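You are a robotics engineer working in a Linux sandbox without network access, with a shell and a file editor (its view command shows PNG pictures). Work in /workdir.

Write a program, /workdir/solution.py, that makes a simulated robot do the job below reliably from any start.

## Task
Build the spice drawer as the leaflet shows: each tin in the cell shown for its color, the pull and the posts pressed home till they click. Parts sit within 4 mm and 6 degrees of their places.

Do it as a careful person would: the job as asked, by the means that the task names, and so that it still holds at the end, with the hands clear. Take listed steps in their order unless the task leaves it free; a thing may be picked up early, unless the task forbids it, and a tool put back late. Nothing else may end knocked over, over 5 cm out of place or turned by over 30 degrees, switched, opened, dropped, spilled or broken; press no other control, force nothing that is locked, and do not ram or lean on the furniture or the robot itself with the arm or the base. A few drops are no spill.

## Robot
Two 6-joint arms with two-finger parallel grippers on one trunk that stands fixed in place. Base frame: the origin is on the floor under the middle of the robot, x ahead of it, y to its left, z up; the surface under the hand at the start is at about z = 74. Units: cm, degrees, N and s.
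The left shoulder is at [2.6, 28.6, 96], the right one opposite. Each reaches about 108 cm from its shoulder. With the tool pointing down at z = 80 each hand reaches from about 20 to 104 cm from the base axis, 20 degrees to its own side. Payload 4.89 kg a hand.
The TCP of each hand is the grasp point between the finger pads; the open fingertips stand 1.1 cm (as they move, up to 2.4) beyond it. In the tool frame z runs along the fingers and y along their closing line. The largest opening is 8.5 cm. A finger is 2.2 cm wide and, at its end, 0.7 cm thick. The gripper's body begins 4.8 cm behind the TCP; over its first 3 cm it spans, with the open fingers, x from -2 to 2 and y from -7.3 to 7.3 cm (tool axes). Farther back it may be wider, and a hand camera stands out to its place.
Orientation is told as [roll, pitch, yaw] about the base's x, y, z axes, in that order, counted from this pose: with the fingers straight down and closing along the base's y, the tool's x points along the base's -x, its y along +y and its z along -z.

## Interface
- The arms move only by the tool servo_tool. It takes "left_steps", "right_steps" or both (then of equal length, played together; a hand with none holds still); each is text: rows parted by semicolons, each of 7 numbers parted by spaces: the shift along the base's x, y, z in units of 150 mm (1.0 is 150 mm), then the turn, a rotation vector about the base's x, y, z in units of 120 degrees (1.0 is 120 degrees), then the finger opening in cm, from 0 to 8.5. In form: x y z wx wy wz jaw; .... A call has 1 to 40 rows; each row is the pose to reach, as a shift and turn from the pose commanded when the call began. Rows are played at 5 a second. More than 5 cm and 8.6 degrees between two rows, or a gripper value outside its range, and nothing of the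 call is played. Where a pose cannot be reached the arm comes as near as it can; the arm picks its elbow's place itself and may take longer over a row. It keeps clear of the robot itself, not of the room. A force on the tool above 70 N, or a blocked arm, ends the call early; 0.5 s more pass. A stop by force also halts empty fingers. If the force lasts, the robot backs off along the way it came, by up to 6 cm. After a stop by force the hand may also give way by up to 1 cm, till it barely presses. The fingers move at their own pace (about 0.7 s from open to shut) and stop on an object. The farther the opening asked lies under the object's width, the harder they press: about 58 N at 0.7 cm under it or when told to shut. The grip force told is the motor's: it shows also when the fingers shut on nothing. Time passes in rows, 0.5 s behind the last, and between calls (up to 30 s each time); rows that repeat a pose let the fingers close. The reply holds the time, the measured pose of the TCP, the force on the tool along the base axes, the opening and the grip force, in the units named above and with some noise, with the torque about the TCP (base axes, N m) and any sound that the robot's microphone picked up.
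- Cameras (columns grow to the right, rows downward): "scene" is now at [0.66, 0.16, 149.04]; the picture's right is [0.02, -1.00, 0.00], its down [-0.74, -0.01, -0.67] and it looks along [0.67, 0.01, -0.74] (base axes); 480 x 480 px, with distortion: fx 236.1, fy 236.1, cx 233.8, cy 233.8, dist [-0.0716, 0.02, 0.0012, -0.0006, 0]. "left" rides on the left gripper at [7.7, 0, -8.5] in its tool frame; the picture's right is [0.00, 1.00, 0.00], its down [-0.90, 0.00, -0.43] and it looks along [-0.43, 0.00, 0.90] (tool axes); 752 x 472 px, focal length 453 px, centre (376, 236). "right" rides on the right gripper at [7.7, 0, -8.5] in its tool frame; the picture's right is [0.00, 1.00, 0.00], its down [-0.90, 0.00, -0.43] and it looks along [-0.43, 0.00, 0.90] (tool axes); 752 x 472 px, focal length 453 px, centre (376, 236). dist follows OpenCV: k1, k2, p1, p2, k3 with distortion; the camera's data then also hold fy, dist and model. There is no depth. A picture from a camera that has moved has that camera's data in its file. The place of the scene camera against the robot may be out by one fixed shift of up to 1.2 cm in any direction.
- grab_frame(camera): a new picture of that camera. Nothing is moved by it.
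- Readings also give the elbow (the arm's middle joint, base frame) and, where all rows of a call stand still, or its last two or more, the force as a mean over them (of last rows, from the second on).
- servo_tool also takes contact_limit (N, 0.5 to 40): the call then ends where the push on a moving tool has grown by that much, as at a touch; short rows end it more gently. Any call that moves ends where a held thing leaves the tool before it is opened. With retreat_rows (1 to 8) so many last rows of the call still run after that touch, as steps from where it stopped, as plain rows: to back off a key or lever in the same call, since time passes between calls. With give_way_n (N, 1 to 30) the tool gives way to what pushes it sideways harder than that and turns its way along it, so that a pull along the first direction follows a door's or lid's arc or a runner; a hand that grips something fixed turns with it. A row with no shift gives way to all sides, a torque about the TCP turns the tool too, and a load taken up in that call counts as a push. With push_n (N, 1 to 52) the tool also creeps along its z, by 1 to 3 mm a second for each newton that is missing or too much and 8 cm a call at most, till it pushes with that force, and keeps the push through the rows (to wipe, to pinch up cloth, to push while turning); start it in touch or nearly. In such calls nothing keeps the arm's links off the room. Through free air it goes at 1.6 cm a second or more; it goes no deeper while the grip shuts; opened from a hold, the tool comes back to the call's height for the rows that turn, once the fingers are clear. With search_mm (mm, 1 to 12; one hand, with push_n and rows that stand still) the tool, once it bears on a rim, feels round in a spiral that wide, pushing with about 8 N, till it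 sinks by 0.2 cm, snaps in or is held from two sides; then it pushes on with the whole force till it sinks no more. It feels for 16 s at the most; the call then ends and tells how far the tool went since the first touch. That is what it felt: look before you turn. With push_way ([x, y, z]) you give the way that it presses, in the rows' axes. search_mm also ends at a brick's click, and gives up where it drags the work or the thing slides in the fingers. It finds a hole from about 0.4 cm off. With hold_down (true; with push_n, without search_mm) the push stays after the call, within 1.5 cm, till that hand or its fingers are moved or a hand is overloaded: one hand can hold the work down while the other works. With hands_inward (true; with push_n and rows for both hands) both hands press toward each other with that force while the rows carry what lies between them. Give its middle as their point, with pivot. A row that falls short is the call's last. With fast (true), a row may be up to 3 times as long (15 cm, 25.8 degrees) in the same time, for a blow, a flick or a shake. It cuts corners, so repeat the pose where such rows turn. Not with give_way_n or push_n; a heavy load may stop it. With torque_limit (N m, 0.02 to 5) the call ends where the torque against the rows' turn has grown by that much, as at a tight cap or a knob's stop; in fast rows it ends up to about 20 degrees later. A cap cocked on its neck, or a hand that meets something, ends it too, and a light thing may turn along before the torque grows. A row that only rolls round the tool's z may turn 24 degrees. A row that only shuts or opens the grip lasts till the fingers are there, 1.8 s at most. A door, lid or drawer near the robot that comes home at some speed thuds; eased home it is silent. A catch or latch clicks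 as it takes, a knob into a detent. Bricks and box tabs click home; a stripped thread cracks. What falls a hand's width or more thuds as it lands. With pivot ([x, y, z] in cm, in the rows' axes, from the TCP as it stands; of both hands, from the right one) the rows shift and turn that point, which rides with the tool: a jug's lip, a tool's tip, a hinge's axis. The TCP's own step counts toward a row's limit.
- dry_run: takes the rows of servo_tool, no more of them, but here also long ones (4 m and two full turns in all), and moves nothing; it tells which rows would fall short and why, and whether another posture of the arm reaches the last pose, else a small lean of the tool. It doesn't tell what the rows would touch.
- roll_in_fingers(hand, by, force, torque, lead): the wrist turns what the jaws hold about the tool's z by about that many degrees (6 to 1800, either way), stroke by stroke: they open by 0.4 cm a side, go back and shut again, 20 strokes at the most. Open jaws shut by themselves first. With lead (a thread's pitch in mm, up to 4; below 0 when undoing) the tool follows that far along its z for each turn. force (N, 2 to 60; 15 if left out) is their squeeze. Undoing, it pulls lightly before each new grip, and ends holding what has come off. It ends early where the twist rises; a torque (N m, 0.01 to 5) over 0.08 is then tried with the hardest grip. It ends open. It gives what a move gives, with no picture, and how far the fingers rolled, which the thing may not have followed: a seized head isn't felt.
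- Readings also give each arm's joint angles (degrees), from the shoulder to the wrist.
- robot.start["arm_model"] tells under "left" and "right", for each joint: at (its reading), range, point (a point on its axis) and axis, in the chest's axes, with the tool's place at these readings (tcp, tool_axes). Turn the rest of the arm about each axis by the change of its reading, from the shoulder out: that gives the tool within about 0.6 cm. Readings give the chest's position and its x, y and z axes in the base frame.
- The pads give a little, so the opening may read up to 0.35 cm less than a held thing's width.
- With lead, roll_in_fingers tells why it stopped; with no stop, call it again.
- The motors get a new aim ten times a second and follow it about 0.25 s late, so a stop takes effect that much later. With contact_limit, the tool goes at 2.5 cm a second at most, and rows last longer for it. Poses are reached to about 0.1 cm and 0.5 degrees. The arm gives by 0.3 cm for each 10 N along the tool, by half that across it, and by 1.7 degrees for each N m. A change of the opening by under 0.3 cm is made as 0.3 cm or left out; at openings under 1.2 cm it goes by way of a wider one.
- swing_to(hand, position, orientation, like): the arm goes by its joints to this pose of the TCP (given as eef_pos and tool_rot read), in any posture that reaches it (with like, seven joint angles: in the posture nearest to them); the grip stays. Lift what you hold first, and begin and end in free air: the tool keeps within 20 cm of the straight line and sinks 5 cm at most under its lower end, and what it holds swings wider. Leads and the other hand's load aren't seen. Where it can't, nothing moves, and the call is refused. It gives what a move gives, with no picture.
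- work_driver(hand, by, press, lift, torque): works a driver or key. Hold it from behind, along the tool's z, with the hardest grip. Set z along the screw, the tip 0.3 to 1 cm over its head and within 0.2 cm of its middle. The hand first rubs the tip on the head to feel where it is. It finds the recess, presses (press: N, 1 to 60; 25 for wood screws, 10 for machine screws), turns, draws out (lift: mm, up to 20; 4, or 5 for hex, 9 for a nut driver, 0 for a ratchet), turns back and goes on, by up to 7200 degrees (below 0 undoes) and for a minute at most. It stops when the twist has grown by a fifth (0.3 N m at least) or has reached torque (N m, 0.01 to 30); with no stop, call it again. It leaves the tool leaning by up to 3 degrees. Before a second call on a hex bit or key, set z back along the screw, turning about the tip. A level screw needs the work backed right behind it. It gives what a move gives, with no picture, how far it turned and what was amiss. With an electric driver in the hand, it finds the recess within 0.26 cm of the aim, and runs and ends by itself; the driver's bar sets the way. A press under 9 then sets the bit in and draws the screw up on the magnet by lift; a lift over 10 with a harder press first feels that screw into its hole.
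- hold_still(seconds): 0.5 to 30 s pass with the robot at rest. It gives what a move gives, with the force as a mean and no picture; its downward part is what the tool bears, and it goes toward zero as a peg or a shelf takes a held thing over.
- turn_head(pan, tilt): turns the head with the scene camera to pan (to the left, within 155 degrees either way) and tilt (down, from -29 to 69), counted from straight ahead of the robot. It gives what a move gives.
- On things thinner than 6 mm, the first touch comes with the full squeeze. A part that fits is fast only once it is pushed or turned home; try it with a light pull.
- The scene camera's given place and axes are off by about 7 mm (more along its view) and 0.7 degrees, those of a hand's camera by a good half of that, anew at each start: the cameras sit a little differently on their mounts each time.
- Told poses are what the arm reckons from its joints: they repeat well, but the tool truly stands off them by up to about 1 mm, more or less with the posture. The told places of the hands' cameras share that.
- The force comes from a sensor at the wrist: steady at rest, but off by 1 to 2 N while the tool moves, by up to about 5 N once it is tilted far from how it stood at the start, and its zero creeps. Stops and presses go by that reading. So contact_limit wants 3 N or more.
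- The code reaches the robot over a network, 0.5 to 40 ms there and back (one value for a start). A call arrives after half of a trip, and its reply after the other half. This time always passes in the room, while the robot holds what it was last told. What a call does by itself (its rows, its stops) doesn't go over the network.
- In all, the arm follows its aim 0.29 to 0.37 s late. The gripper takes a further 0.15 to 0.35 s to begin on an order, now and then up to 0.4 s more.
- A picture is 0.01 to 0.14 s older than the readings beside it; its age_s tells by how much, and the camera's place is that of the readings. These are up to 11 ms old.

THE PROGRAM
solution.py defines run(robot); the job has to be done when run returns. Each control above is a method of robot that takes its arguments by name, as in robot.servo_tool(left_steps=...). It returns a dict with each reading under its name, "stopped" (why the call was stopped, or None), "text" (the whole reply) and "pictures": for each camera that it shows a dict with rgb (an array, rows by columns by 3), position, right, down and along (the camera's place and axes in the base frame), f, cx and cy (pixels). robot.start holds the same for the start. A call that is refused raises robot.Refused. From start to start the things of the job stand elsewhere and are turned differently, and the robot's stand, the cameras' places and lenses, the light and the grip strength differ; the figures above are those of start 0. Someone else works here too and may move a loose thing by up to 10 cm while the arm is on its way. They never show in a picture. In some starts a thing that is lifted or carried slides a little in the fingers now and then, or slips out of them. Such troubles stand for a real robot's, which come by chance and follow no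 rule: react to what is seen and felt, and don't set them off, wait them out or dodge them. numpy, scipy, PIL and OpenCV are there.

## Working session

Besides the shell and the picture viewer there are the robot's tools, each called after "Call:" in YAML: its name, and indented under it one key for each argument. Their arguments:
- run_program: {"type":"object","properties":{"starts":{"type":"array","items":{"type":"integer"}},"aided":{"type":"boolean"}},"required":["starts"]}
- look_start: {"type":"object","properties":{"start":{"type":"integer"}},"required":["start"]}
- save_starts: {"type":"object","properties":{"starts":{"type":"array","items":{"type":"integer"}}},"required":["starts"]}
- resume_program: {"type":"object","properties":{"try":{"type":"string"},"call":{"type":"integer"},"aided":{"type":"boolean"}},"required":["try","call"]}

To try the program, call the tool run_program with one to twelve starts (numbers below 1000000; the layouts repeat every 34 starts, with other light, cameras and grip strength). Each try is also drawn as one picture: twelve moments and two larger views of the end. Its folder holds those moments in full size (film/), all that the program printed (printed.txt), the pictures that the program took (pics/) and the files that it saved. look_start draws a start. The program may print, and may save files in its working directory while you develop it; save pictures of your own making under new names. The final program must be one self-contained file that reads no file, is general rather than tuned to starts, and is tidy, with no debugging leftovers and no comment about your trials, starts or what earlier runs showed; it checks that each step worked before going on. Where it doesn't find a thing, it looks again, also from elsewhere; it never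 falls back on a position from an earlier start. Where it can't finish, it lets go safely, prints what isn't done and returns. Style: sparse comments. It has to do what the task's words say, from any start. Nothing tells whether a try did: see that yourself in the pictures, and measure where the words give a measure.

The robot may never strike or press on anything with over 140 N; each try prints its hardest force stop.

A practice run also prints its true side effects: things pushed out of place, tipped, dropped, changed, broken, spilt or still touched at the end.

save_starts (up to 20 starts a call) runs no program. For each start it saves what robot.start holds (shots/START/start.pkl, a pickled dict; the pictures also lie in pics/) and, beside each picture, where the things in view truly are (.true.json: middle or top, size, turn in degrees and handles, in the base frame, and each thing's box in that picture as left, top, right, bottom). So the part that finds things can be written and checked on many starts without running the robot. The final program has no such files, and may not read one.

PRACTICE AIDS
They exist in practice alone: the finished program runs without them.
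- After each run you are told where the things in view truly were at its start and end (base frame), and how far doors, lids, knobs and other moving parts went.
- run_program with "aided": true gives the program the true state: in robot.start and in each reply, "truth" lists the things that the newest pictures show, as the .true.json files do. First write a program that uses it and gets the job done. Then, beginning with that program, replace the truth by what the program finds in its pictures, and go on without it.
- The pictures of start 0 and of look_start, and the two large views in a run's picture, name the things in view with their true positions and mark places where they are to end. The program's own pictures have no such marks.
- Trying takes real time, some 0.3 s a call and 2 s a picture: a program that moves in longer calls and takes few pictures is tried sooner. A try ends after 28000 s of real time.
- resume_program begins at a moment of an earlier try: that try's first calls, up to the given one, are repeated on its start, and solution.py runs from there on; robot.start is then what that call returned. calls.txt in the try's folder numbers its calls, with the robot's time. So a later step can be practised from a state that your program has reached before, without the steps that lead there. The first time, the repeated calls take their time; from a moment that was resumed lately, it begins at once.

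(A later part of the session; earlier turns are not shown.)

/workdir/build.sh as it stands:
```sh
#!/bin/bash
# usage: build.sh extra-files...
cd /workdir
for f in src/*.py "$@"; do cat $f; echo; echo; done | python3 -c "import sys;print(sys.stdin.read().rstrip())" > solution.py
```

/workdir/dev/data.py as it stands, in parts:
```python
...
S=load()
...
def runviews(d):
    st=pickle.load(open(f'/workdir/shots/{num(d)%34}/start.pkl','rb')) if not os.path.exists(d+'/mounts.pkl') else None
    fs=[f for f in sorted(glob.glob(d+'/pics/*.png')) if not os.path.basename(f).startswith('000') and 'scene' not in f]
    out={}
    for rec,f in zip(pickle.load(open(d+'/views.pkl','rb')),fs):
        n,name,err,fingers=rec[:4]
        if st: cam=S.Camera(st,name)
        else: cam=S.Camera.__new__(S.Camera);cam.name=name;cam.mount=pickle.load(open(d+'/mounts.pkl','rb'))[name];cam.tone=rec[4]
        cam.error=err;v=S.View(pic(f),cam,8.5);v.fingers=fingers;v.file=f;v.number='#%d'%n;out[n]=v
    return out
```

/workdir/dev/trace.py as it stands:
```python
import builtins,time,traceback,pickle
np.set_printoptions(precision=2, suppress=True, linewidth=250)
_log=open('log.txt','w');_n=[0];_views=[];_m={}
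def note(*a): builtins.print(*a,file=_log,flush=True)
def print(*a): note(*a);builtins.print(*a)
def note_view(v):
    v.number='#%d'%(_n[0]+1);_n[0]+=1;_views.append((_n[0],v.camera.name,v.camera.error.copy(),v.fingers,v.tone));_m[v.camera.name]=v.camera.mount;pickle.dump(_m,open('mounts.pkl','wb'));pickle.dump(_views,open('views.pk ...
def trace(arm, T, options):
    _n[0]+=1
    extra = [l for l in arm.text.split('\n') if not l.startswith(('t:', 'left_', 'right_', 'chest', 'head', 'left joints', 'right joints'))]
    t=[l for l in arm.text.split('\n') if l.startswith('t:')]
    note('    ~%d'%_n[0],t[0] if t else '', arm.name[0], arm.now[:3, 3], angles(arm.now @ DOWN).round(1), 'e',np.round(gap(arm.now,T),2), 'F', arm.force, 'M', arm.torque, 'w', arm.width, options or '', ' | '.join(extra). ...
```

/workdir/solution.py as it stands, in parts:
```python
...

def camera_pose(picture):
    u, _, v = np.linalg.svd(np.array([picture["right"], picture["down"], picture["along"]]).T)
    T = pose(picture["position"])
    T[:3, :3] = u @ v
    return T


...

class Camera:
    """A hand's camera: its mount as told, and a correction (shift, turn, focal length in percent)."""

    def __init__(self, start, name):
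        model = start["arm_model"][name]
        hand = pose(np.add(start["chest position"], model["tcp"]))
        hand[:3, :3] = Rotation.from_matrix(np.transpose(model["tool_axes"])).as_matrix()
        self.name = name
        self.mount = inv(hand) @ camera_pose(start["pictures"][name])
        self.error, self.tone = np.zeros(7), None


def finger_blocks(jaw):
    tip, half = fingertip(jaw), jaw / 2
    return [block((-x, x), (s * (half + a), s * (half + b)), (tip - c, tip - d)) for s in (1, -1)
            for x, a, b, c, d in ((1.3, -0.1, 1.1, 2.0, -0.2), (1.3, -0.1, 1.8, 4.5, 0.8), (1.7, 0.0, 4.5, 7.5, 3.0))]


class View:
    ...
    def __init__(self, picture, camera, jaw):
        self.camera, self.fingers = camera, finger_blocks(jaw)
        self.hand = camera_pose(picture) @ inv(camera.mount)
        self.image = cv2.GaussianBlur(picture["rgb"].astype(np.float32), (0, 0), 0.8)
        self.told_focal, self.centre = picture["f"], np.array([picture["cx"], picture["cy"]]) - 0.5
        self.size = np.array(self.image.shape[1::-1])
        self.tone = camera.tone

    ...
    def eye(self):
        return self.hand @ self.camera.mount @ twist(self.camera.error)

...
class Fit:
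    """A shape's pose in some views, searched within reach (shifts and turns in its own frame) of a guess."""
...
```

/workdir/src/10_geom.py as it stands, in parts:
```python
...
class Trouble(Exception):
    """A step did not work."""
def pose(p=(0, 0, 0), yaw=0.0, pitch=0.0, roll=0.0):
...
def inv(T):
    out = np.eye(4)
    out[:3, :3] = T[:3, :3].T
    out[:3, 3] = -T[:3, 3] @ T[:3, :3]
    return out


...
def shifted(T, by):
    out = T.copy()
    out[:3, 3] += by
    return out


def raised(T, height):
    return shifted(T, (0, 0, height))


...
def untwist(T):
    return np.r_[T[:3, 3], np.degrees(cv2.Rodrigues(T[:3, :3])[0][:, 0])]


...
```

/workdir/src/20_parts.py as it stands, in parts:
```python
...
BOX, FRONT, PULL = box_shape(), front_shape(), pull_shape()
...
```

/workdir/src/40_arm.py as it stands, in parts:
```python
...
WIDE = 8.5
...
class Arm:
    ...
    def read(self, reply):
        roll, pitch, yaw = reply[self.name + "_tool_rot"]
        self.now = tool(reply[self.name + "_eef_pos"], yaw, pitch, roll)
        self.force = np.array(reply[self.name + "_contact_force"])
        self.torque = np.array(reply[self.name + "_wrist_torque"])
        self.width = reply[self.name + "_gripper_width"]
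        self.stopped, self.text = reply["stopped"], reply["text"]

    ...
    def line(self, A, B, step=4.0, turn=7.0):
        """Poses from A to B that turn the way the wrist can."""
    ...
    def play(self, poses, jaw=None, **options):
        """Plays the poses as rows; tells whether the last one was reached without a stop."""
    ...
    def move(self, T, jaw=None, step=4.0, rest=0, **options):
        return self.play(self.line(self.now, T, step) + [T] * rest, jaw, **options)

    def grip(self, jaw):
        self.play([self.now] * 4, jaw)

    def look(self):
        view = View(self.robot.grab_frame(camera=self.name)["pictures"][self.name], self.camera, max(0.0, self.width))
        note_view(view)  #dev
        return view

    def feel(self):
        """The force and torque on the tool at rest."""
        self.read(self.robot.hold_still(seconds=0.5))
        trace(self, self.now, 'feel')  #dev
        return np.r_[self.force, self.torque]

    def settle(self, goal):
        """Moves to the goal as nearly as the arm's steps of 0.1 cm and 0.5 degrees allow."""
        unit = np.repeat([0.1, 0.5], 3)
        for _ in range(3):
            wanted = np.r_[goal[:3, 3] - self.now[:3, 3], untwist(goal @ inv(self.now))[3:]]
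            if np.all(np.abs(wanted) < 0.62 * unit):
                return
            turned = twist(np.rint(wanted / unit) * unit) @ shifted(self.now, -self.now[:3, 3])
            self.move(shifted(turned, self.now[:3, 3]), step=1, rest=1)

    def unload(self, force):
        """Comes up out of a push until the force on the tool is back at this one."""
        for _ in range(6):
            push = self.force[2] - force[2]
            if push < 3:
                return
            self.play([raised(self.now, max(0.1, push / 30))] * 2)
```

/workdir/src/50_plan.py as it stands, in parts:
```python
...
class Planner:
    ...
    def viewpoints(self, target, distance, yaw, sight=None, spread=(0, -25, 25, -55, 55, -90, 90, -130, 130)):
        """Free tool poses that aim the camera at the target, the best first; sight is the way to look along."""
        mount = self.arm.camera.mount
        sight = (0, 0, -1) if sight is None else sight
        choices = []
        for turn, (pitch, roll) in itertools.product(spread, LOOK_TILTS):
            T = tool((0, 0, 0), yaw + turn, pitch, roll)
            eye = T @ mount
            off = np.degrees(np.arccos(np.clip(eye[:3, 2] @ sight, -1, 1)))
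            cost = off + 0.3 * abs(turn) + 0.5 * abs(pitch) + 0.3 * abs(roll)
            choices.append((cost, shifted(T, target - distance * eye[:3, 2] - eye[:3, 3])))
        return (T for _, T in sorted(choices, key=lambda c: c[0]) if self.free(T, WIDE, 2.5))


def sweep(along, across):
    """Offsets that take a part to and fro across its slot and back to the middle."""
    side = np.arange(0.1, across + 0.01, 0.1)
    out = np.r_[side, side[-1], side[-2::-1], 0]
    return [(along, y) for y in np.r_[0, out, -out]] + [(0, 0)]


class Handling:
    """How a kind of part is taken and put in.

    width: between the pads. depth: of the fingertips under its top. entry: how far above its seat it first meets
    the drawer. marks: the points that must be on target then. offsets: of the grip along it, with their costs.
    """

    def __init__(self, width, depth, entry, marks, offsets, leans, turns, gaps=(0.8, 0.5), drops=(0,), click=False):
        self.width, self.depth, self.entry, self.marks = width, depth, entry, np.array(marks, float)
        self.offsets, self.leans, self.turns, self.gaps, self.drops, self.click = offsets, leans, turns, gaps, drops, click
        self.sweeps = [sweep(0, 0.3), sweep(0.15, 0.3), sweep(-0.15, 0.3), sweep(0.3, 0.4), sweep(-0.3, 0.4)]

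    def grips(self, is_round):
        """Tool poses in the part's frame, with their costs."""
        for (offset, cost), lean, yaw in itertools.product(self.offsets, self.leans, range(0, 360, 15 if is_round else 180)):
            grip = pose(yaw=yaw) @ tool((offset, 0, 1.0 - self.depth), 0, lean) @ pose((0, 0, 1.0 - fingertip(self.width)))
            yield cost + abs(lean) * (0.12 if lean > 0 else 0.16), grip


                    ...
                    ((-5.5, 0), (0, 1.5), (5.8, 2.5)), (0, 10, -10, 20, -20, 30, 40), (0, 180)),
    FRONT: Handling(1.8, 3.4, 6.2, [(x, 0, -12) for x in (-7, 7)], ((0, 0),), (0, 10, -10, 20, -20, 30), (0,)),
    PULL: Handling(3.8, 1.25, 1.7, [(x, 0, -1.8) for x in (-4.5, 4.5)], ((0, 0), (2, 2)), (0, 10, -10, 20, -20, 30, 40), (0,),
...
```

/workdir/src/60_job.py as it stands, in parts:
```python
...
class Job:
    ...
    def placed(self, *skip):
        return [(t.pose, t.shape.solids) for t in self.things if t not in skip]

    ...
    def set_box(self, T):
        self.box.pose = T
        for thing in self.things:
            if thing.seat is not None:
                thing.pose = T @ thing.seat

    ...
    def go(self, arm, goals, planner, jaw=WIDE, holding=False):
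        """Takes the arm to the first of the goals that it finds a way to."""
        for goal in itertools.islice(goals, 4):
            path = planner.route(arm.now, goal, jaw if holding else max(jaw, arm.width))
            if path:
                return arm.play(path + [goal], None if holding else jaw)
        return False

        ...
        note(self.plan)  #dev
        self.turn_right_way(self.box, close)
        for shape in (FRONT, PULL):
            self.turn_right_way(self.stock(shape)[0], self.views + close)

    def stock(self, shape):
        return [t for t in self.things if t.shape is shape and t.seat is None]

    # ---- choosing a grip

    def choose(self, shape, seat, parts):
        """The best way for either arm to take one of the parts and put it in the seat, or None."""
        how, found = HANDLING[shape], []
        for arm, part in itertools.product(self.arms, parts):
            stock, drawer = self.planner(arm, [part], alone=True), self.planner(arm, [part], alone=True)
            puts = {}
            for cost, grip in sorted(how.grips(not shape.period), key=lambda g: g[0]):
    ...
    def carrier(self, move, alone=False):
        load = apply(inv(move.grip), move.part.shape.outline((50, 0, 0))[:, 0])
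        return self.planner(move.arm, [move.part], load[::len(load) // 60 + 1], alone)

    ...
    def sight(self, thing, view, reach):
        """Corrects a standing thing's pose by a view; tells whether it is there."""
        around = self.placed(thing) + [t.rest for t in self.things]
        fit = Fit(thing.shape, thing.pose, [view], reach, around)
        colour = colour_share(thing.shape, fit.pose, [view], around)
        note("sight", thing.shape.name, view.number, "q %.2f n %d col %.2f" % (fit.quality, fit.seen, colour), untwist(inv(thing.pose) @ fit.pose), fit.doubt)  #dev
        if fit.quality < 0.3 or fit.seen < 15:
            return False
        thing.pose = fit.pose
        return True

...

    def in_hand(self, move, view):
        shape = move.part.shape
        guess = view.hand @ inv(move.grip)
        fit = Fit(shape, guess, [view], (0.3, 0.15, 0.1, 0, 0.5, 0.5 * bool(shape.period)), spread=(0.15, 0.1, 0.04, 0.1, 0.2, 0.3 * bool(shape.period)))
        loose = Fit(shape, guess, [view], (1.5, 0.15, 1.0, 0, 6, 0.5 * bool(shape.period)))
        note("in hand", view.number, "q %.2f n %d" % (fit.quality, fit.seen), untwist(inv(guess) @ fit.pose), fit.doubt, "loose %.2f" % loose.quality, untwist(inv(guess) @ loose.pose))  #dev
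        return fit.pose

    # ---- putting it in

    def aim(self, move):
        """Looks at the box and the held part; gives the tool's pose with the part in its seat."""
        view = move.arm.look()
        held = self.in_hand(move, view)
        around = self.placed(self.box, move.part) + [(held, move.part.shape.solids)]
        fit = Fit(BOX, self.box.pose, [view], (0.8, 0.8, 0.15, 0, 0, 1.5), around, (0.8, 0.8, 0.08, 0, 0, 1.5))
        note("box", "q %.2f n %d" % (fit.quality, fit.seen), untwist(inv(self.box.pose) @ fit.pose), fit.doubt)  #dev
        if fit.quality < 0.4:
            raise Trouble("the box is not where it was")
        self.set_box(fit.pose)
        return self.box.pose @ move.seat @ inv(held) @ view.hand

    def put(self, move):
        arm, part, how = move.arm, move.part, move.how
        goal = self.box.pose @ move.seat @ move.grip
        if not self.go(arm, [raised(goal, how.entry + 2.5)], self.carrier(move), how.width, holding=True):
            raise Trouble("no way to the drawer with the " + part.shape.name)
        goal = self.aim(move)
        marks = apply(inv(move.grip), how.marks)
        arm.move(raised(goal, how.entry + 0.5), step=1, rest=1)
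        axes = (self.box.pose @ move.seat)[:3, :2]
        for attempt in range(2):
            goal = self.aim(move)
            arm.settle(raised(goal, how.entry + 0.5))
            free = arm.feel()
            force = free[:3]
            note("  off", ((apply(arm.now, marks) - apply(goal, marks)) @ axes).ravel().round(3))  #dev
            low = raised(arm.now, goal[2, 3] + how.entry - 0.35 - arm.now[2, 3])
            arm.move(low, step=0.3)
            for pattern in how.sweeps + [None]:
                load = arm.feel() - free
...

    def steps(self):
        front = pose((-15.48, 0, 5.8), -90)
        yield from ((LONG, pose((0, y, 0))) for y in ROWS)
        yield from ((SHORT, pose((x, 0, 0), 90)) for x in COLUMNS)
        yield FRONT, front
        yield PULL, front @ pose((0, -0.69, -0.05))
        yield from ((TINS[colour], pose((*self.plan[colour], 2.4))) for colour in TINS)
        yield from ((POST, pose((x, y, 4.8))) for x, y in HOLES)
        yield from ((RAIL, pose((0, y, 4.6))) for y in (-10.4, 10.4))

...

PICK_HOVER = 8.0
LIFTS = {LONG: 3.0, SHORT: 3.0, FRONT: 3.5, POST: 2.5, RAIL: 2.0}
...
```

```bash
cd /workdir; python3 - <<'E'
s=open('src/30_vision.py').read()
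old=s[s.index("class Camera:"):s.index("def finger_blocks")]
new='''class Camera:
    """A hand's camera: the bias of its told pose against the tool's, and a correction (shift, turn, focal length in %)."""

    def __init__(self, start, name):
        model = start["arm_model"][name]
        hand = pose(np.add(start["chest position"], model["tcp"]))
        hand[:3, :3] = Rotation.from_matrix(np.transpose(model["tool_axes"])).as_matrix()
        self.name, self.error, self.tone = name, np.zeros(7), None
        told, eye = camera_pose(start["pictures"][name]), hand @ MOUNT
        self.bias_turn, self.bias_shift = eye[:3, :3] @ told[:3, :3].T, eye[:3, 3] - told[:3, 3]

    def hand(self, picture):
        eye = shifted(camera_pose(picture), self.bias_shift)
        eye[:3, :3] = self.bias_turn @ eye[:3, :3]
        return eye @ inv(MOUNT)


'''
s=s.replace(old,new).replace("self.hand = camera_pose(picture) @ inv(camera.mount)","self.hand = camera.hand(picture)").replace("self.hand @ self.camera.mount @","self.hand @ MOUNT @")
s=s.replace("def camera_pose(picture):","MOUNT = pose((7.69, 0, -8.47), 90, 0, -25.5)\n\n\ndef camera_pose(picture):")
open('src/30_vision.py','w').write(s)
s=open('src/50_plan.py').read()
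s=s.replace("        mount = self.arm.camera.mount\n","").replace("eye = T @ mount","eye = T @ MOUNT")
old=s[s.index("def sweep("):s.index("class Handling:")]
s=s.replace(old,'')
s=s.replace("        self.sweeps = [sweep(0, 0.3), sweep(0.15, 0.3), sweep(-0.15, 0.3), sweep(0.3, 0.4), sweep(-0.3, 0.4)]\n","")
s=s.replace("FRONT: Handling(1.8, 3.4, 6.2,","FRONT: Handling(1.8, 3.4, 5.3,")
open('src/50_plan.py','w').write(s)

s=open('src/40_arm.py').read()
old=s[s.index("    def feel(self"):s.index("    def settle(")]
new='''    def nudge(self, *shifts):
        """Goes through these shifts from the pose last commanded; gives the force and torque at rest."""
        self.play([shifted(self.now, by) for by in shifts + shifts[-1:] * 2])
        return np.r_[self.force, self.torque]

'''
s=s.replace(old,new)
open('src/40_arm.py','w').write(s)

s=open('src/60_job.py').read()
old=s[s.index("    def in_hand(self"):s.index("    def steps(self):")]
new='''    def in_hand(self, move, view):
        shape = move.part.shape
        guess, turn = view.hand @ inv(move.grip), bool(shape.period)
        fit = Fit(shape, guess, [view], (0.1, 0.25, 0, 0, 0, 0.6 * turn), spread=(0.01 if turn else 0.1, 0.1, 0.01, 0, 0, 0.2 * turn))
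        loose = Fit(shape, guess, [view], (1.5, 0.25, 1.0, 0, 6, 0.5 * turn))
        note("in hand", view.number, "q %.2f n %d" % (fit.quality, fit.seen), untwist(inv(guess) @ fit.pose)[[0, 1, 5]], "loose %.2f" % loose.quality, untwist(inv(guess) @ loose.pose)[[0, 2, 4]])  #dev
        return fit.pose

    # ---- putting it in

    def aim(self, move):
        """Looks at the drawer and the held part; gives the tool's pose with the part in its seat."""
        view = move.arm.look()
        held = self.in_hand(move, view)
        base = self.seated(FRONT)[0] if move.part.shape is PULL else self.box
        around = self.placed(base, move.part) + [(held, move.part.shape.solids)]
        fit = Fit(base.shape, base.pose, [view], (0.8, 0.8, 0.15, 0, 0, 1.5), around, (0.8, 0.8, 0.05, 0, 0, 1.5))
        note("base", "q %.2f n %d" % (fit.quality, fit.seen), untwist(inv(base.pose) @ fit.pose)[[0, 1, 2, 5]], fit.doubt[[0, 1, 2, 5]])  #dev
        if fit.quality < 0.4:
            raise Trouble("the box is not where it was")
        self.set_box(fit.pose @ inv(base.pose) @ self.box.pose)
        return self.box.pose @ move.seat @ inv(held) @ view.hand

    def ease_in(self, move, goal):
        """Lowers the part through its entry by feel: it follows chamfers and sweeps over a rim that it lands on."""
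        arm, how = move.arm, move.how
        axes = (self.box.pose @ move.seat)[:3, :3]
        free, load, sweeps = arm.nudge(np.zeros(3)), np.zeros(6), 0
        for _ in range(30):
            force, depth = load[:3] @ axes, goal[2, 3] + how.entry - arm.now[2, 3]
            note("  depth %.2f" % depth, "at", (arm.now[:3, 3] - goal[:3, 3]) @ axes[:, :2], "F", force, "M", load[3:] @ axes)  #dev
            if force[2] < 1.5 and depth > 0.6:
                return True
            if force[2] < 1.5:
                shifts = [(0, 0, -0.2 if depth > -0.3 else -0.3)]
            elif np.hypot(*force[:2]) > max(1.0, 0.5 * force[2]):
                shifts = [(*(0.1 * force[:2] / np.hypot(*force[:2])), 0)]
            elif depth > 0.6:
                return True
            elif sweeps < len(SWEEPS):
                along, across = SWEEPS[sweeps]
                side = np.r_[np.arange(0.1, across + 0.01, 0.1), across, np.arange(across - 0.1, -0.01, -0.1)]
                shifts = [(along, y, 0) for y in np.r_[0, side, -side]]
                sweeps += 1
                note("  sweep", along, across)  #dev
            else:
                return False
            load = arm.nudge(*(axes @ by for by in shifts)) - free
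        return False

    def put(self, move):
        arm, part, how = move.arm, move.part, move.how
        hover = raised(self.box.pose @ move.seat @ move.grip, how.entry + 2.5)
        if part.shape is FRONT:
            hover = shifted(hover, self.box.pose[:3, :3] @ (7, 0, 1))
        if not self.go(arm, [hover], self.carrier(move), how.width, holding=True):
            raise Trouble("no way to the drawer with the " + part.shape.name)
        goal = self.aim(move)
        for attempt in range(2):
            if part.shape is FRONT:
                aside = shifted(goal, self.box.pose[:3, 0] * -0.4)
                arm.move(raised(aside, how.entry + 2.5), step=2)
                arm.move(raised(aside, how.entry + 0.4), step=0.7, rest=1)
            else:
                arm.move(raised(goal, how.entry + 0.6), step=1, rest=1)
                goal = self.aim(move)
            arm.settle(raised(goal, how.entry + 0.4))
            force = arm.force
            if self.ease_in(move, goal):
                end = raised(arm.now, goal[2, 3] + move.drop - 0.15 - arm.now[2, 3])
                arm.play(arm.line(arm.now, end, 0.3), contact_limit=10)
                left = arm.now[2, 3] - goal[2, 3] - move.drop
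                note("  left", round(left, 2))  #dev
                if left < 0.25 or how.click:
                    break
            arm.move(raised(arm.now, goal[2, 3] + how.entry + 1.5 - arm.now[2, 3]), step=1, rest=1)
        else:
            raise Trouble("the %s would not go in" % part.shape.name)
        if how.click:
            arm.play([arm.now] * 12, push_n=50, push_way=[0, 0, -1])
            note("  pressed", round(arm.now[2, 3] - goal[2, 3], 2), arm.text.split("\\n")[-3:])  #dev
            arm.unload(force)
        arm.grip(how.width + 0.7)
        part.seat = move.seat
        self.set_box(self.box.pose)
        arm.move(raised(arm.now, how.depth + 1), step=1)
        arm.move(raised(arm.now, 5), WIDE, step=1.2, rest=1)
        view = arm.look()
        fit = Fit(part.shape, part.pose, [view], (0.4, 0.3, 1.0, 0, 2, 1 * bool(part.shape.period)), self.placed(part))  #dev
        note("seated", view.number, "q %.2f n %d" % (fit.quality, fit.seen), untwist(inv(part.pose) @ fit.pose))  #dev

'''
s=s.replace(old,new)
s=s.replace('''    # ---- choosing a grip''','''    def seated(self, shape):
        return [t for t in self.things if t.shape is shape and t.seat is not None]

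    # ---- choosing a grip''')
s=s.replace("PICK_HOVER = 8.0","SWEEPS = [(0, 0.3), (0.15, 0.3), (-0.3, 0.3), (0.45, 0.4), (-0.6, 0.4)]\nPICK_HOVER = 8.0")
s=s.replace('untwist(inv(thing.pose) @ fit.pose), fit.doubt)  #dev','untwist(inv(thing.pose) @ fit.pose)[[0, 1, 5]])  #dev')
open('src/60_job.py','w').write(s)
s=open('dev/trace.py').read()
s=s.replace("_m[v.camera.name]=v.camera.mount","_m[v.camera.name]=(v.camera.bias_turn,v.camera.bias_shift)")
open('dev/trace.py','w').write(s)
s=open('dev/data.py').read()
s=s.replace("cam.mount=pickle","cam.bias_turn,cam.bias_shift=pickle")
open('dev/data.py','w').write(s)
E
cat > dev/lg.sh <<'E'
#!/bin/bash
# lg.sh run start [from-pattern]
sed -n "/${3:-=====}/,\$p" /workdir/runs/$1_start$2/log.txt | grep -v '^    ~' | sed -E 's/ +/ /g; s/\[ /[/g; s/ \]/]/g' | cut -c1-${W:-170}
E
chmod +x dev/lg.sh; cd dev; python3 -c "
from data import *
print(S.MOUNT)"; cd ..; ./build.sh dev/trace.py
```

```text
[[ 0.    -0.903 -0.431  7.69 ]
 [ 1.     0.     0.     0.   ]
 [-0.    -0.431  0.903 -8.47 ]
 [ 0.     0.     0.     1.   ]]
```

Call:
run_program:
  starts: [4,17,19,32]

```text
start 4: the program ran to its end; ended at 412 s after 226 calls; force stops 0; side effects: sp front is still touched; picture: runs/013_start4/film.png
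truly, at the start (base frame, cm): spice drawer box middle [69.9, -3.7, 77.1], turned -86.0 degrees; long divider middle [87.2, -5.3, 77.3], turned -92.0 degrees; long divider middle [90.8, -5.4, 77.3], turned -92.0 degrees; short divider middle [73.9, 38.0, 77.3], turned 4.0 degrees; short divider middle [74.2, 34.2, 77.3], turned 4.0 degrees; short divider middle [74.5, 30.4, 77.3], turned 4.0 degrees; slotted drawer front middle [76.3, 16.9, 80.6], turned -92.0 degrees; paprika tin middle [69.5, -34.9, 77.9], turned -105.0 degrees; basil tin middle [68.5, -24.5, 77.9], turned -101.0 degrees; curry tin middle [53.2, -26.5, 77.9], turned 11.0 degrees; salt tin middle [79.8, -54.4, 77.9], turned 47.0 degrees; gallery rail middle [72.0, -41.7, 76.1], turned 0.0 degrees; gallery rail middle [72.0, -45.9, 76.1], turned 0.0 degrees; edge pull middle [92.7, 42.5, 74.9], turned 23.0 degrees; rail post middle [85.1, -24.1, 78.1], turned -91.0 degrees; rail post middle [85.0, -28.3, 78.1], turned -91.0 degrees
truly, at the end (base frame, cm): spice drawer box middle [69.9, -3.6, 77.1], turned -86.0 degrees; long divider middle [66.7, -4.3, 77.5], turned -86.0 degrees; long divider middle [73.3, -3.9, 77.5], turned -86.0 degrees; short divider middle [69.6, 2.5, 77.5], turned 4.0 degrees; short divider middle [69.9, -4.1, 77.5], turned 4.0 degrees; short divider middle [70.4, -10.7, 77.5], turned 4.0 degrees; slotted drawer front middle [68.9, 11.3, 86.4], turned -86.0 degrees; paprika tin middle [69.5, -34.9, 77.9], turned -105.0 degrees; basil tin middle [68.5, -24.5, 77.9], turned -101.0 degrees; curry tin middle [53.2, -26.5, 77.9], turned 11.0 degrees; salt tin middle [79.8, -54.4, 77.9], turned 47.0 degrees; gallery rail middle [72.0, -41.7, 76.1], turned 0.0 degrees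; gallery rail middle [72.0, -45.9, 76.1], turned 0.0 degrees; edge pull middle [92.7, 42.5, 74.9], turned 23.0 degrees; rail post middle [85.1, -24.1, 78.1], turned -91.0 degrees; rail post middle [85.0, -28.3, 78.1], turned -91.0 degrees
Not done: the front would not go in

start 17: the program ran to its end; ended at 355 s after 210 calls; force stops 0; side effects: none; picture: runs/013_start17/film.png
truly, at the start (base frame, cm): spice drawer box middle [67.0, 1.5, 77.1], turned -91.0 degrees; long divider middle [85.3, -1.9, 77.3], turned -73.0 degrees; long divider middle [88.8, -0.9, 77.3], turned -73.0 degrees; short divider middle [65.4, 41.4, 77.3], turned 21.0 degrees; short divider middle [66.7, 37.8, 77.3], turned 21.0 degrees; short divider middle [68.0, 34.3, 77.3], turned 21.0 degrees; slotted drawer front middle [67.6, 22.8, 80.6], turned -94.0 degrees; paprika tin middle [74.9, -21.4, 77.9], turned -114.0 degrees; basil tin middle [96.4, -25.5, 77.9], turned -142.0 degrees; curry tin middle [59.3, -25.5, 77.9], turned -42.0 degrees; salt tin middle [66.8, -49.2, 77.9], turned -134.0 degrees; gallery rail middle [74.0, -36.7, 76.1], turned 0.0 degrees; gallery rail middle [74.0, -40.9, 76.1], turned 0.0 degrees; edge pull middle [93.4, 42.6, 74.9], turned 118.0 degrees; rail post middle [85.8, -18.1, 78.1], turned -92.0 degrees; rail post middle [85.6, -22.3, 78.1], turned -92.0 degrees
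truly, at the end (base frame, cm): spice drawer box middle [67.0, 1.5, 77.1], turned -91.0 degrees; long divider middle [63.7, 1.1, 77.5], turned -91.0 degrees; long divider middle [70.3, 1.0, 77.5], turned -91.0 degrees; short divider middle [67.2, 7.7, 77.5], turned -1.0 degrees; short divider middle [66.9, -5.6, 77.5], turned -1.0 degrees; short divider middle [67.0, 1.0, 77.5], turned -1.0 degrees; slotted drawer front middle [67.2, 16.5, 80.2], turned -91.0 degrees; paprika tin middle [74.9, -21.4, 77.9], turned -114.0 degrees; basil tin middle [96.4, -25.5, 77.9], turned -142.0 degrees; curry tin middle [59.3, -25.5, 77.9], turned -42.0 degrees; salt tin middle [66.8, -49.2, 77.9], turned -134.0 degrees; gallery rail middle [74.0, -36.7, 76.1], turned 0.0 degrees; gallery rail middle [74.0, -40.9, 76.1], turned 0.0 degrees; edge pull middle [67.2, 17.3, 85.2], turned -91.0 degrees; rail rest middle [74.0, -38.8, 74.8], turned -90.0 degrees; drilled block middle [85.5, -24.4, 75.2], turned -92.0 degrees
Not done: no way to the blue tin

start 19: the program ran to its end; ended at 138 s after 69 calls; force stops 0; side effects: none; picture: runs/013_start19/film.png
truly, at the start (base frame, cm): spice drawer box middle [53.3, -42.9, 77.1], turned -136.0 degrees; long divider middle [66.8, -54.3, 77.3], turned -142.0 degrees; long divider middle [69.0, -57.1, 77.3], turned -142.0 degrees; short divider middle [85.5, -15.8, 77.3], turned -16.0 degrees; short divider middle [84.5, -19.4, 77.3], turned -16.0 degrees; short divider middle [83.4, -23.1, 77.3], turned -16.0 degrees; slotted drawer front middle [70.5, -27.3, 80.6], turned -125.0 degrees; paprika tin middle [26.5, -60.8, 77.9], turned -165.0 degrees; basil tin middle [23.5, -85.3, 77.9], turned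 95.0 degrees; curry tin middle [35.3, -55.9, 77.9], turned -131.0 degrees; salt tin middle [57.1, -82.3, 77.9], turned -145.0 degrees; gallery rail middle [33.2, -78.3, 76.1], turned -44.0 degrees; gallery rail middle [30.3, -81.3, 76.1], turned -44.0 degrees; edge pull middle [97.2, -39.3, 74.9], turned 167.0 degrees; rail post middle [47.0, -63.8, 78.1], turned -115.0 degrees; rail post middle [45.2, -67.6, 78.1], turned -115.0 degrees
truly, at the end (base frame, cm): spice drawer box middle [53.3, -42.9, 77.1], turned -136.0 degrees; long divider middle [50.6, -40.9, 77.5], turned -136.0 degrees; long divider middle [68.8, -56.9, 77.3], turned -142.0 degrees; short divider middle [85.5, -15.8, 77.3], turned -16.0 degrees; short divider middle [84.5, -19.4, 77.3], turned -16.0 degrees; short divider middle [83.4, -23.1, 77.3], turned -16.0 degrees; slotted drawer front middle [70.5, -27.3, 80.6], turned -125.0 degrees; paprika tin middle [26.5, -60.8, 77.9], turned -165.0 degrees; basil tin middle [23.5, -85.3, 77.9], turned 95.0 degrees; curry tin middle [35.3, -55.9, 77.9], turned -131.0 degrees; salt tin middle [57.1, -82.3, 77.9], turned -145.0 degrees; gallery rail middle [33.2, -78.3, 76.1], turned -44.0 degrees; gallery rail middle [30.3, -81.3, 76.1], turned -44.0 degrees; edge pull middle [97.2, -39.3, 74.9], turned 167.0 degrees; rail post middle [47.0, -63.8, 78.1], turned -115.0 degrees; rail post middle [45.2, -67.6, 78.1], turned -115.0 degrees
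Not done: no way to the drawer with the long divider

start 32: the program ran to its end; ended at 694 s after 432 calls; force stops 0; side effects: sp rail0 is still touched; picture: runs/013_start32/film.png
truly, at the start (base frame, cm): spice drawer box middle [68.6, 4.9, 77.1], turned -90.0 degrees; long divider middle [86.7, -1.2, 77.3], turned -88.0 degrees; long divider middle [90.3, -1.1, 77.3], turned -88.0 degrees; short divider middle [76.9, 44.1, 77.3], turned -19.0 degrees; short divider middle [75.7, 40.5, 77.3], turned -19.0 degrees; short divider middle [74.5, 36.9, 77.3], turned -19.0 degrees; slotted drawer front middle [74.0, 27.2, 80.6], turned -90.0 degrees; paprika tin middle [71.4, -48.0, 77.9], turned -136.0 degrees; basil tin middle [71.9, -23.7, 77.9], turned -84.0 degrees; curry tin middle [63.5, -18.6, 77.9], turned -84.0 degrees; salt tin middle [62.4, -27.8, 77.9], turned -143.0 degrees; gallery rail middle [75.1, -36.1, 76.1], turned -2.0 degrees; gallery rail middle [75.0, -40.3, 76.1], turned -2.0 degrees; edge pull middle [95.7, 29.7, 74.9], turned 148.0 degrees; rail post middle [81.5, -14.4, 78.1], turned -89.0 degrees; rail post middle [81.6, -18.6, 78.1], turned -89.0 degrees
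truly, at the end (base frame, cm): spice drawer box middle [68.6, 4.9, 77.1], turned -90.0 degrees; long divider middle [65.3, 4.4, 77.5], turned -90.0 degrees; long divider middle [71.9, 4.4, 77.5], turned -90.0 degrees; short divider middle [68.6, 11.0, 77.5], turned 0.0 degrees; short divider middle [68.6, 4.4, 77.5], turned 0.0 degrees; short divider middle [68.6, -2.2, 77.5], turned 0.0 degrees; slotted drawer front middle [68.6, 19.9, 80.2], turned -90.0 degrees; paprika tin middle [68.7, 14.4, 78.7], turned -136.0 degrees; basil tin middle [75.3, 7.7, 78.7], turned -84.0 degrees; curry tin middle [62.0, 1.1, 78.7], turned -85.0 degrees; salt tin middle [68.7, -5.5, 78.7], turned -143.0 degrees; gallery rail middle [58.3, 4.5, 86.2], turned -90.0 degrees; edge pull middle [68.6, 20.6, 85.2], turned -90.0 degrees; rail post middle [58.2, -6.6, 81.9], turned -88.0 degrees; rail post middle [58.3, 15.4, 81.9], turned -92.0 degrees; slotted rest middle [74.0, 27.2, 75.2], turned 0.0 degrees
Not done: the box is not where it was
```

```bash
cd /workdir; dev/lg.sh 013 32 | awk '/=====/{n++} n>=6 || !/depth/' | grep -v chose
```

```text
===== long divider
sight long divider #39 q 0.84 n 101 col 0.54 [-0.02 -0.01 0.02]
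in hand #43 q 0.63 n 28 [-0.01 -0. 0.07] loose 0.67 [-0.02 0.11 1.37]
in hand #46 q 0.67 n 28 [-0. -0. 0.05] loose 0.73 [0.01 -0.06 1.74]
base q 0.87 n 116 [0.01 0. -0.03 0.07] [0.01 0. 0.01 0.02]
in hand #48 q 0.67 n 28 [-0. -0. 0.04] loose 0.70 [0. -0.03 2.16]
base q 0.84 n 95 [0.01 0.01 0.01 -0.] [0.01 0. 0.01 0.03]
 left -0.03
seated #61 q 0.85 n 82 [0.06 0. 0.05 -0. -0.22 -0.04]
===== long divider
sight long divider #63 q 0.83 n 91 col 0.48 [-0.01 0.02 0.05]
in hand #67 q 0.68 n 36 [0.01 -0.07 -0.1] loose 0.73 [0.04 0.02 -0.39]
in hand #70 q 0.68 n 36 [0.01 -0.06 -0.27] loose 0.74 [0.05 0.12 1.24]
base q 0.91 n 149 [0. 0.01 0.05 -0.03] [0. 0. 0.01 0.02]
in hand #72 q 0.66 n 36 [0.01 -0.06 -0.28] loose 0.72 [0.05 0.13 1.48]
base q 0.89 n 104 [-0. -0.02 0.01 -0.03] [0. 0. 0.01 0.02]
 left -0.09
seated #85 q 0.83 n 96 [-0.05 -0.05 -0.05 -0. 0.25 0.01]
===== short divider
sight short divider #88 q 0.89 n 70 col 0.89 [-0.01 -0.02 0.1]
in hand #92 q 0.70 n 25 [0. -0.04 -0.06] loose 0.81 [-0.01 -0.36 -1.32]
in hand #95 q 0.76 n 26 [0. -0.05 -0.06] loose 0.89 [-0.08 -0.4 -0.48]
base q 0.81 n 96 [0.08 0.05 -0.1 -0.03] [0.01 0.01 0.01 0.03]
in hand #97 q 0.69 n 26 [0. -0.05 -0.05] loose 0.74 [0. -0.79 -3.63]
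base q 0.78 n 89 [-0.02 -0.01 -0.02 0.03] [0.01 0.01 0.02 0.03]
 left 0.02
seated #109 q 0.92 n 44 [0.11 0.05 -0.04 -0. 0.65 -0.16]
===== short divider
sight short divider #111 q 0.92 n 68 col 0.90 [0.01 0.01 0.04]
in hand #115 q 0.82 n 24 [0. -0.05 0.03] loose 0.81 [-0.04 -0.54 -2.48]
in hand #118 q 0.88 n 24 [-0. -0.05 0.01] loose 0.94 [-0.09 -0.29 -0.37]
base q 0.85 n 163 [0.05 -0.01 0.07 -0.02] [0. 0. 0. 0.02]
in hand #120 q 0.81 n 24 [-0. -0.05 0.02] loose 0.78 [-0.07 -0.87 -3.7]
base q 0.80 n 132 [-0.01 -0. -0.01 0.03] [0. 0. 0. 0.02]
 left -0.02
seated #132 q 0.90 n 40 [-0. 0. -0.14 -0. -0.04 0.19]
===== short divider
sight short divider #134 q 0.91 n 82 col 0.89 [0.02 -0.02 0.08]
in hand #138 q 0.81 n 24 [-0. -0. -0.13] loose 0.88 [-0.09 -0.24 -0.44]
in hand #141 q 0.84 n 24 [-0.01 -0.02 -0.03] loose 0.89 [-0.12 -0.37 -0.61]
base q 0.87 n 91 [-0. 0.01 -0.04 -0.02] [0.01 0.01 0.02 0.03]
in hand #143 q 0.75 n 24 [-0. -0.02 -0.02] loose 0.75 [-0.06 -0.93 -4.28]
base q 0.84 n 82 [0.03 0.01 -0.04 0.] [0.01 0.01 0.02 0.03]
 left 0.05
seated #156 q 0.94 n 42 [0.1 0.01 -0.11 -0. 1.04 0.03]
===== front
sight front #158 q 0.93 n 64 col 0.83 [-0.02 -0.01 -0.07]
in hand #162 q 0.74 n 21 [0.01 -0.01 -0.03] loose 0.85 [0.05 -0. 0.41]
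in hand #165 q 0.86 n 21 [0.01 -0.02 -0.04] loose 0.93 [0.05 -0.02 0.26]
base q 0.78 n 109 [-0.06 -0.04 0.12 -0.02] [0.01 0.01 0.01 0.03]
 depth -0.37 at [-0. 0.] F [0. 0. 0.] M [0. 0. 0.]
 depth -0.05 at [-0.01 -0.02] F [-0.5 0.2 0.4] M [-0.01 -0.06 0.]
 depth 0.11 at [-0.01 0.02] F [-0.7 0.7 0.5] M [-0.08 -0.09 0.01]
 depth 0.35 at [-0.02 0.01] F [-0.2 0.8 0.1] M [-0.09 -0.02 0.01]
 depth 0.53 at [-0.05 0.02] F [-0.6 1. -0.] M [-0.12 -0.06 0.02]
 depth 0.72 at [-0.05 0.02] F [-0.3 0.5 -0.1] M [-0.06 -0.02 0.02]
 left 0.11
seated #179 q 0.90 n 64 [0.09 0.02 0.13 -0. 0.18 -0.27]
===== pull
sight pull #181 q 0.51 n 53 col 0.13 [-0.03 0.07 -0.44]
in hand #185 q 0.43 n 40 [-0.03 -0. 0.17] loose 0.56 [-0.27 -0.41 2.54]
in hand #188 q 0.66 n 40 [0. -0.05 0.43] loose 0.81 [0.02 -0.02 -1.1]
base q 0.91 n 17 [0.05 0.01 -0.01 -0.27] [0.01 0.02 0.04 0.2]
in hand #190 q 0.65 n 40 [0.01 -0.05 0.35] loose 0.77 [0.02 -0.01 -1.01]
base q 0.89 n 15 [-0.02 0.02 -0.02 0.08] [0.01 0.02 0.04 0.22]
 depth -0.39 at [0. -0.01] F [0. 0. 0.] M [0. 0. 0.]
 depth -0.07 at [0.01 -0.01] F [0. -0.2 0.] M [0.03 0.01 0.01]
 depth 0.05 at [0.02 -0.02] F [-0.1 -0.3 0.] M [0.04 -0.02 0.01]
 depth 0.27 at [0.02 -0.01] F [-0.5 -0.5 0.1] M [0.07 -0.07 0.01]
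 depth 0.50 at [0.01 -0.01] F [-0.4 -0. -0.2] M [-0.02 -0.07 0.01]
 depth 0.70 at [0.02 -0.02] F [-0.7 -0.6 0.1] M [0.07 -0.09 0.02]
 left 0.26
 pressed -0.39 ['chest axes: [[1.0, 0.0, 0.0013], [0.0, 1.0, 0.0002], [-0.0013, -0.0002, 1.0]]', 'head pan, tilt: [1.7, 52.9]', 'heard: snap']
seated #207 q 0.78 n 53 [-0.01 0.02 0.27 0. -0.03 0.22]
===== blue tin
sight blue tin #210 q 0.71 n 52 col 0.81 [-0.01 0.04 0.]
in hand #214 q 0.76 n 48 [-0.08 0.03 0.] loose 0.80 [-0.07 -0.02 0.27]
in hand #217 q 0.80 n 48 [-0.08 0.04 0.] loose 0.83 [-0.07 -0.03 0.21]
base q 0.81 n 54 [-0.15 0.03 -0. 0.31] [0.01 0.01 0.02 0.05]
in hand #219 q 0.81 n 48 [-0.08 0.03 0.] loose 0.86 [-0.07 -0.02 0.28]
base q 0.78 n 64 [0.05 0. 0.03 -0.06] [0.01 0.01 0.01 0.06]
 depth -0.36 at [-0.01 0.02] F [0. 0. 0.] M [0. 0. 0.]
 depth -0.10 at [0. 0.02] F [-0.1 0.1 -0.2] M [0. 0. 0.]
 depth 0.15 at [0.01 0.01] F [-0.2 -0.3 -0.1] M [0.06 -0.05 -0.01]
 depth 0.33 at [0.01 -0.01] F [-0.4 0.1 0.2] M [0. -0.07 0.01]
 depth 0.54 at [0.02 0.] F [-0.5 -0.4 -0.3] M [0.08 -0.09 0.02]
 depth 0.70 at [0.02 0.] F [-0.4 0.2 0.1] M [-0.02 -0.07 0.02]
 left -0.04
seated #233 q 0.85 n 52 [0.09 0.03 -0.07 0. 0.73 0.]
===== yellow tin
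sight yellow tin #235 q 0.80 n 52 col 0.86 [-0.09 0.04 0.]
in hand #239 q 0.86 n 48 [-0.04 0.07 0.] loose 0.88 [-0.04 0.01 0.24]
in hand #242 q 0.86 n 48 [-0.03 0.07 0.] loose 0.90 [-0.04 0.01 0.26]
base q 0.88 n 153 [0. 0.01 -0.03 0.] [0. 0. 0.01 0.02]
in hand #244 q 0.87 n 48 [-0.03 0.07 0.] loose 0.90 [-0.04 0.01 0.25]
base q 0.85 n 127 [-0.02 0.01 -0. 0.03] [0.01 0. 0.01 0.02]
 depth -0.39 at [-0.03 -0.05] F [0. 0. 0.] M [0. 0. 0.]
 depth -0.16 at [-0.03 -0.05] F [0.1 -0.7 0.1] M [0.11 0. -0.]
 depth 0.09 at [-0.02 -0.06] F [0.3 -0.3 0.4] M [0.05 0.04 -0.]
 depth 0.30 at [-0.01 -0.05] F [-0.1 -0.6 0.4] M [0.07 -0.01 -0.]
 depth 0.44 at [-0.03 -0.05] F [0.1 -0.3 -0.1] M [0.04 0.02 -0.01]
 depth 0.67 at [-0.02 -0.05] F [0. -0.4 -0.1] M [0.06 -0.01 -0.01]
 left -0.03
seated #256 q 0.89 n 52 [-0.01 -0.07 -0.08 0. 0.63 -0.]
===== green tin
sight green tin #258 q 0.61 n 52 col 0.87 [-0.07 0. 0.]
in hand #262 q 0.68 n 48 [-0.03 0.03 0.] loose 0.69 [-0.02 -0. 0.23]
in hand #265 q 0.76 n 48 [-0.02 0.04 0.] loose 0.79 [-0.02 -0.02 0.21]
base q 0.87 n 97 [-0. 0. 0.01 0.02] [0.01 0.01 0.01 0.03]
in hand #267 q 0.76 n 48 [-0.02 0.03 0.] loose 0.78 [-0.02 -0.01 0.16]
base q 0.86 n 84 [0.01 -0.03 -0.02 0.02] [0.01 0.01 0.01 0.03]
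 depth -0.43 at [0.04 -0.01] F [0. 0. 0.] M [0. 0. 0.]
 depth -0.14 at [0.05 -0.02] F [0.3 0.6 -0.5] M [-0.1 0.06 0.]
 depth 0.10 at [0.07 0.] F [-0.1 0.7 -0.3] M [-0.11 0.02 0.02]
 depth 0.25 at [0.07 -0.01] F [-0.2 0.8 -0.3] M [-0.12 0.01 0.01]
 depth 0.49 at [0.06 0.] F [0.4 0.4 -0.2] M [-0.08 0.07 0.]
 depth 0.66 at [0.07 0.] F [0.1 0. -0.2] M [0.01 0.03 0.01]
 left -0.03
seated #279 q 0.80 n 48 [0.06 -0.03 0.01 0. 1.11 0.]
===== red tin
sight red tin #281 q 0.68 n 39 col 0.53 [0.01 -0.07 0.]
in hand #285 q 0.63 n 48 [0.04 0.03 0.] loose 0.67 [0.04 -0.05 0.01]
in hand #288 q 0.78 n 48 [0.02 0.03 0.] loose 0.82 [0.02 -0.05 -0.13]
base q 0.85 n 114 [0.02 -0.02 0.05 -0.09] [0.01 0.01 0.01 0.03]
in hand #290 q 0.84 n 48 [0.03 0.03 0.] loose 0.86 [0.03 -0.04 0.01]
base q 0.90 n 103 [-0.02 0.01 -0. 0.04] [0.01 0. 0.01 0.03]
 depth -0.37 at [0.04 0.04] F [0. 0. 0.] M [0. 0. 0.]
 depth -0.09 at [0.03 0.04] F [-0.1 0.4 -0.5] M [-0.06 -0.02 0.]
 depth 0.14 at [0.04 0.02] F [0.2 0.1 0.1] M [-0.02 0.03 0.]
 depth 0.27 at [0.05 0.03] F [0.3 0.2 -0.] M [-0.02 0.04 -0.02]
 depth 0.50 at [0.01 -0.01] F [-0. 0.3 -0.3] M [-0.04 -0. 0.]
 depth 0.68 at [0.01 0.] F [0.1 1. -0.2] M [-0.13 0.02 0.]
 left -0.08
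seated #304 q 0.87 n 52 [0.04 0.04 -0.15 -0. -0.1 0.]
===== post
sight post #307 q 0.78 n 47 col 0.14 [0. -0.05 0.]
in hand #311 q 0.46 n 32 [-0.08 0.02 0.] loose 0.52 [-0.04 0.06 -0.24]
in hand #314 q 0.86 n 33 [-0.08 0.02 0.] loose 0.90 [-0.09 0. -0.43]
base q 0.86 n 19 [0.08 0.01 -0. -0.27] [0.1 0.1 0.05 0.53]
in hand #316 q 0.87 n 33 [-0.08 0.02 0.] loose 0.91 [-0.1 0. -0.45]
base q 0.76 n 12 [-0.03 -0.01 -0. 0.04] [0.21 0.22 0.05 1.15]
 depth -0.42 at [0.02 -0.] F [0. 0. 0.] M [0. 0. 0.]
 depth -0.11 at [0.03 -0.02] F [0.3 0.4 -0.2] M [-0.06 0.03 0.02]
 depth 0.11 at [-0. -0.02] F [0.4 0. -0.2] M [0.02 0.04 0.02]
 depth 0.20 at [-0.01 -0.01] F [-0.3 0.4 2.3] M [-0. 0.07 0.02]
 sweep 0 0.3
 depth 0.28 at [-0.02 -0.03] F [-0.11 1.8 -0.5] M [0.06 0.01 0.]
 depth 0.47 at [-0.02 -0.] F [-0.2 0.4 -0.1] M [0.03 -0.05 0.01]
 depth 0.70 at [-0.04 -0.01] F [-0.3 -0.4 -0.2] M [0.07 -0.07 -0.]
 left 0.06
 pressed -1.56 ['chest axes: [[1.0, 0.0, 0.0012], [0.0, 1.0, 0.0004], [-0.0012, -0.0004, 1.0]]', 'head pan, tilt: [1.7, 52.9]', 'heard: snap']
seated #334 q 0.86 n 40 [-0.07 -0. -0.11 0. -0.13 -0.]
===== post
sight post #337 q 0.73 n 45 col 0.22 [0.04 -0.01 0.]
in hand #341 q 0.71 n 31 [0.03 0.04 0.] loose 0.75 [-0.01 0.05 0.11]
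in hand #344 q 0.69 n 31 [0.02 0.03 0.] loose 0.78 [0. 0.04 0.31]
base q 0.93 n 87 [-0.05 0.02 -0.02 0.19] [0.01 0.01 0.01 0.04]
in hand #346 q 0.64 n 31 [0.02 0.04 0.] loose 0.68 [-0.03 0.06 0.04]
base q 0.92 n 63 [-0.02 0.05 -0.02 -0.02] [0.01 0.01 0.02 0.04]
 depth -0.39 at [0.05 0.03] F [0. 0. 0.] M [0. 0. 0.]
 depth -0.08 at [0.04 0.03] F [0. -0.1 0.6] M [-0.01 0.01 0.01]
 depth 0.09 at [0.02 0.04] F [0.5 0. 0.7] M [-0.01 0.08 0.]
 depth 0.29 at [0.03 0.03] F [-0.3 0.6 0.2] M [-0.08 -0.04 -0.]
 depth 0.51 at [0.05 0.05] F [-0.1 0.8 0.3] M [-0.1 -0.01 0.01]
 depth 0.72 at [0.04 0.03] F [-0.2 0.2 -0.4] M [-0.03 -0.03 0.01]
 left 0.11
 pressed -1.52 ['chest axes: [[1.0, 0.0, 0.0012], [0.0, 1.0, -0.0001], [-0.0012, 0.0001, 1.0]]', 'head pan, tilt: [1.7, 52.9]', 'heard: snap']
seated #362 q 0.84 n 37 [0.14 -0.06 -0.35 0. -0.38 0.]
===== post
sight post #365 q 0.74 n 31 col 0.20 [-0.03 0.02 0.]
in hand #369 q 0.39 n 31 [-0.08 -0.02 0.] loose 0.45 [0. 0.17 0.07]
in hand #372 q 0.47 n 28 [-0.06 -0.01 0.] loose 0.48 [-0.06 0.02 -0.29]
base q 0.86 n 39 [0.05 -0.01 0.02 0.09] [0.01 0.02 0.03 0.05]
in hand #374 q 0.47 n 28 [-0.06 -0.01 0.] loose 0.49 [-0.04 0.05 -0.07]
base q 0.92 n 27 [-0.04 -0.01 -0. 0.] [0.01 0.02 0.02 0.07]
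 depth -0.38 at [0.04 -0.04] F [0. 0. 0.] M [0. 0. 0.]
 depth -0.08 at [0.06 -0.03] F [0.1 0.3 -0.4] M [-0.04 -0. -0.02]
 depth 0.12 at [0.04 -0.03] F [0.3 -0.4 -0.5] M [0.02 0.04 -0.01]
 depth 0.15 at [0.01 -0.03] F [-0.6 0.6 2.4] M [0.01 0.06 -0.02]
 sweep 0 0.3
 depth 0.32 at [-0. 0.01] F [-0. 2.4 -0.5] M [-0.07 0.05 -0.05]
 depth 0.43 at [-0.01 -0.01] F [-0.3 3.3 1.4] M [0.11 0.04 -0.01]
 depth 0.64 at [-0.01 -0.] F [-0.3 0.6 -0.3] M [0.05 -0.05 0.01]
 left 0.08
 pressed -0.56 ['chest axes: [[1.0, 0.0, 0.0015], [0.0, 1.0, 0.0004], [-0.0015, -0.0004, 1.0]]', 'head pan, tilt: [1.7, 52.9]', 'heard: snap']
seated #393 q 0.79 n 39 [-0.11 0.02 -0.4 -0. 0.13 0.]
===== post
sight post #396 q 0.72 n 45 col 0.19 [0.04 0.02 0.]
in hand #400 q 0.56 n 32 [0.02 0.07 0.] loose 0.61 [-0.05 0.09 -0.15]
in hand #403 q 0.65 n 32 [0.02 0.07 0.] loose 0.68 [-0.04 0.08 -0.08]
base q 0.90 n 53 [-0.02 -0. -0.02 0.01] [0.01 0.01 0.02 0.06]
in hand #405 q 0.59 n 32 [0.03 0.07 0.] loose 0.68 [-0.06 0.1 -0.06]
base q 0.88 n 46 [-0.04 -0.01 -0.03 0.06] [0.01 0.02 0.03 0.06]
 depth -0.41 at [0.05 0.06] F [0. 0. 0.] M [0. 0. 0.]
 depth -0.10 at [0.08 0.06] F [-0.1 -0.3 -0.2] M [0.05 -0.02 -0.01]
 depth 0.11 at [0.05 0.06] F [-0.2 -0.6 0.2] M [0.03 -0.04 0.]
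 depth 0.30 at [0.05 0.01] F [-0.4 -1.79 0.4] M [-0.02 -0.02 0.01]
 depth 0.52 at [0.05 0.01] F [-0.1 -1. 1.] M [0.06 0. -0.01]
 depth 0.67 at [0.07 0.02] F [-0.4 -0.7 0.7] M [0.08 -0.06 0.]
 left 0.12
 pressed -1.48 ['chest axes: [[1.0, 0.0, 0.0014], [0.0, 1.0, -0.0001], [-0.0014, 0.0001, 1.0]]', 'head pan, tilt: [1.7, 52.9]', 'heard: snap']
seated #421 q 0.74 n 39 [0.02 -0.01 -0.07 -0. 0.24 0.]
===== rail
sight rail #423 q 0.89 n 110 col 0.45 [-0.04 -0.02 -0.04]
in hand #427 q 0.74 n 36 [-0.02 -0.02 -0.21] loose 0.77 [-0.02 0.08 0.57]
in hand #430 q 0.65 n 36 [-0.02 -0.01 -0.18] loose 0.74 [-0.03 -0.1 -0.89]
base q 0.79 n 29 [0.05 0.05 -0. 0.07] [0.01 0.06 0.05 0.09]
in hand #432 q 0.68 n 36 [-0.02 -0. -0.19] loose 0.73 [-0.03 -0.1 -0.67]
base q 0.00 n 0 [0. 0. 0. 0.] [0.8 0.8 0.05 1.5]
Not done: the box is not where it was
```

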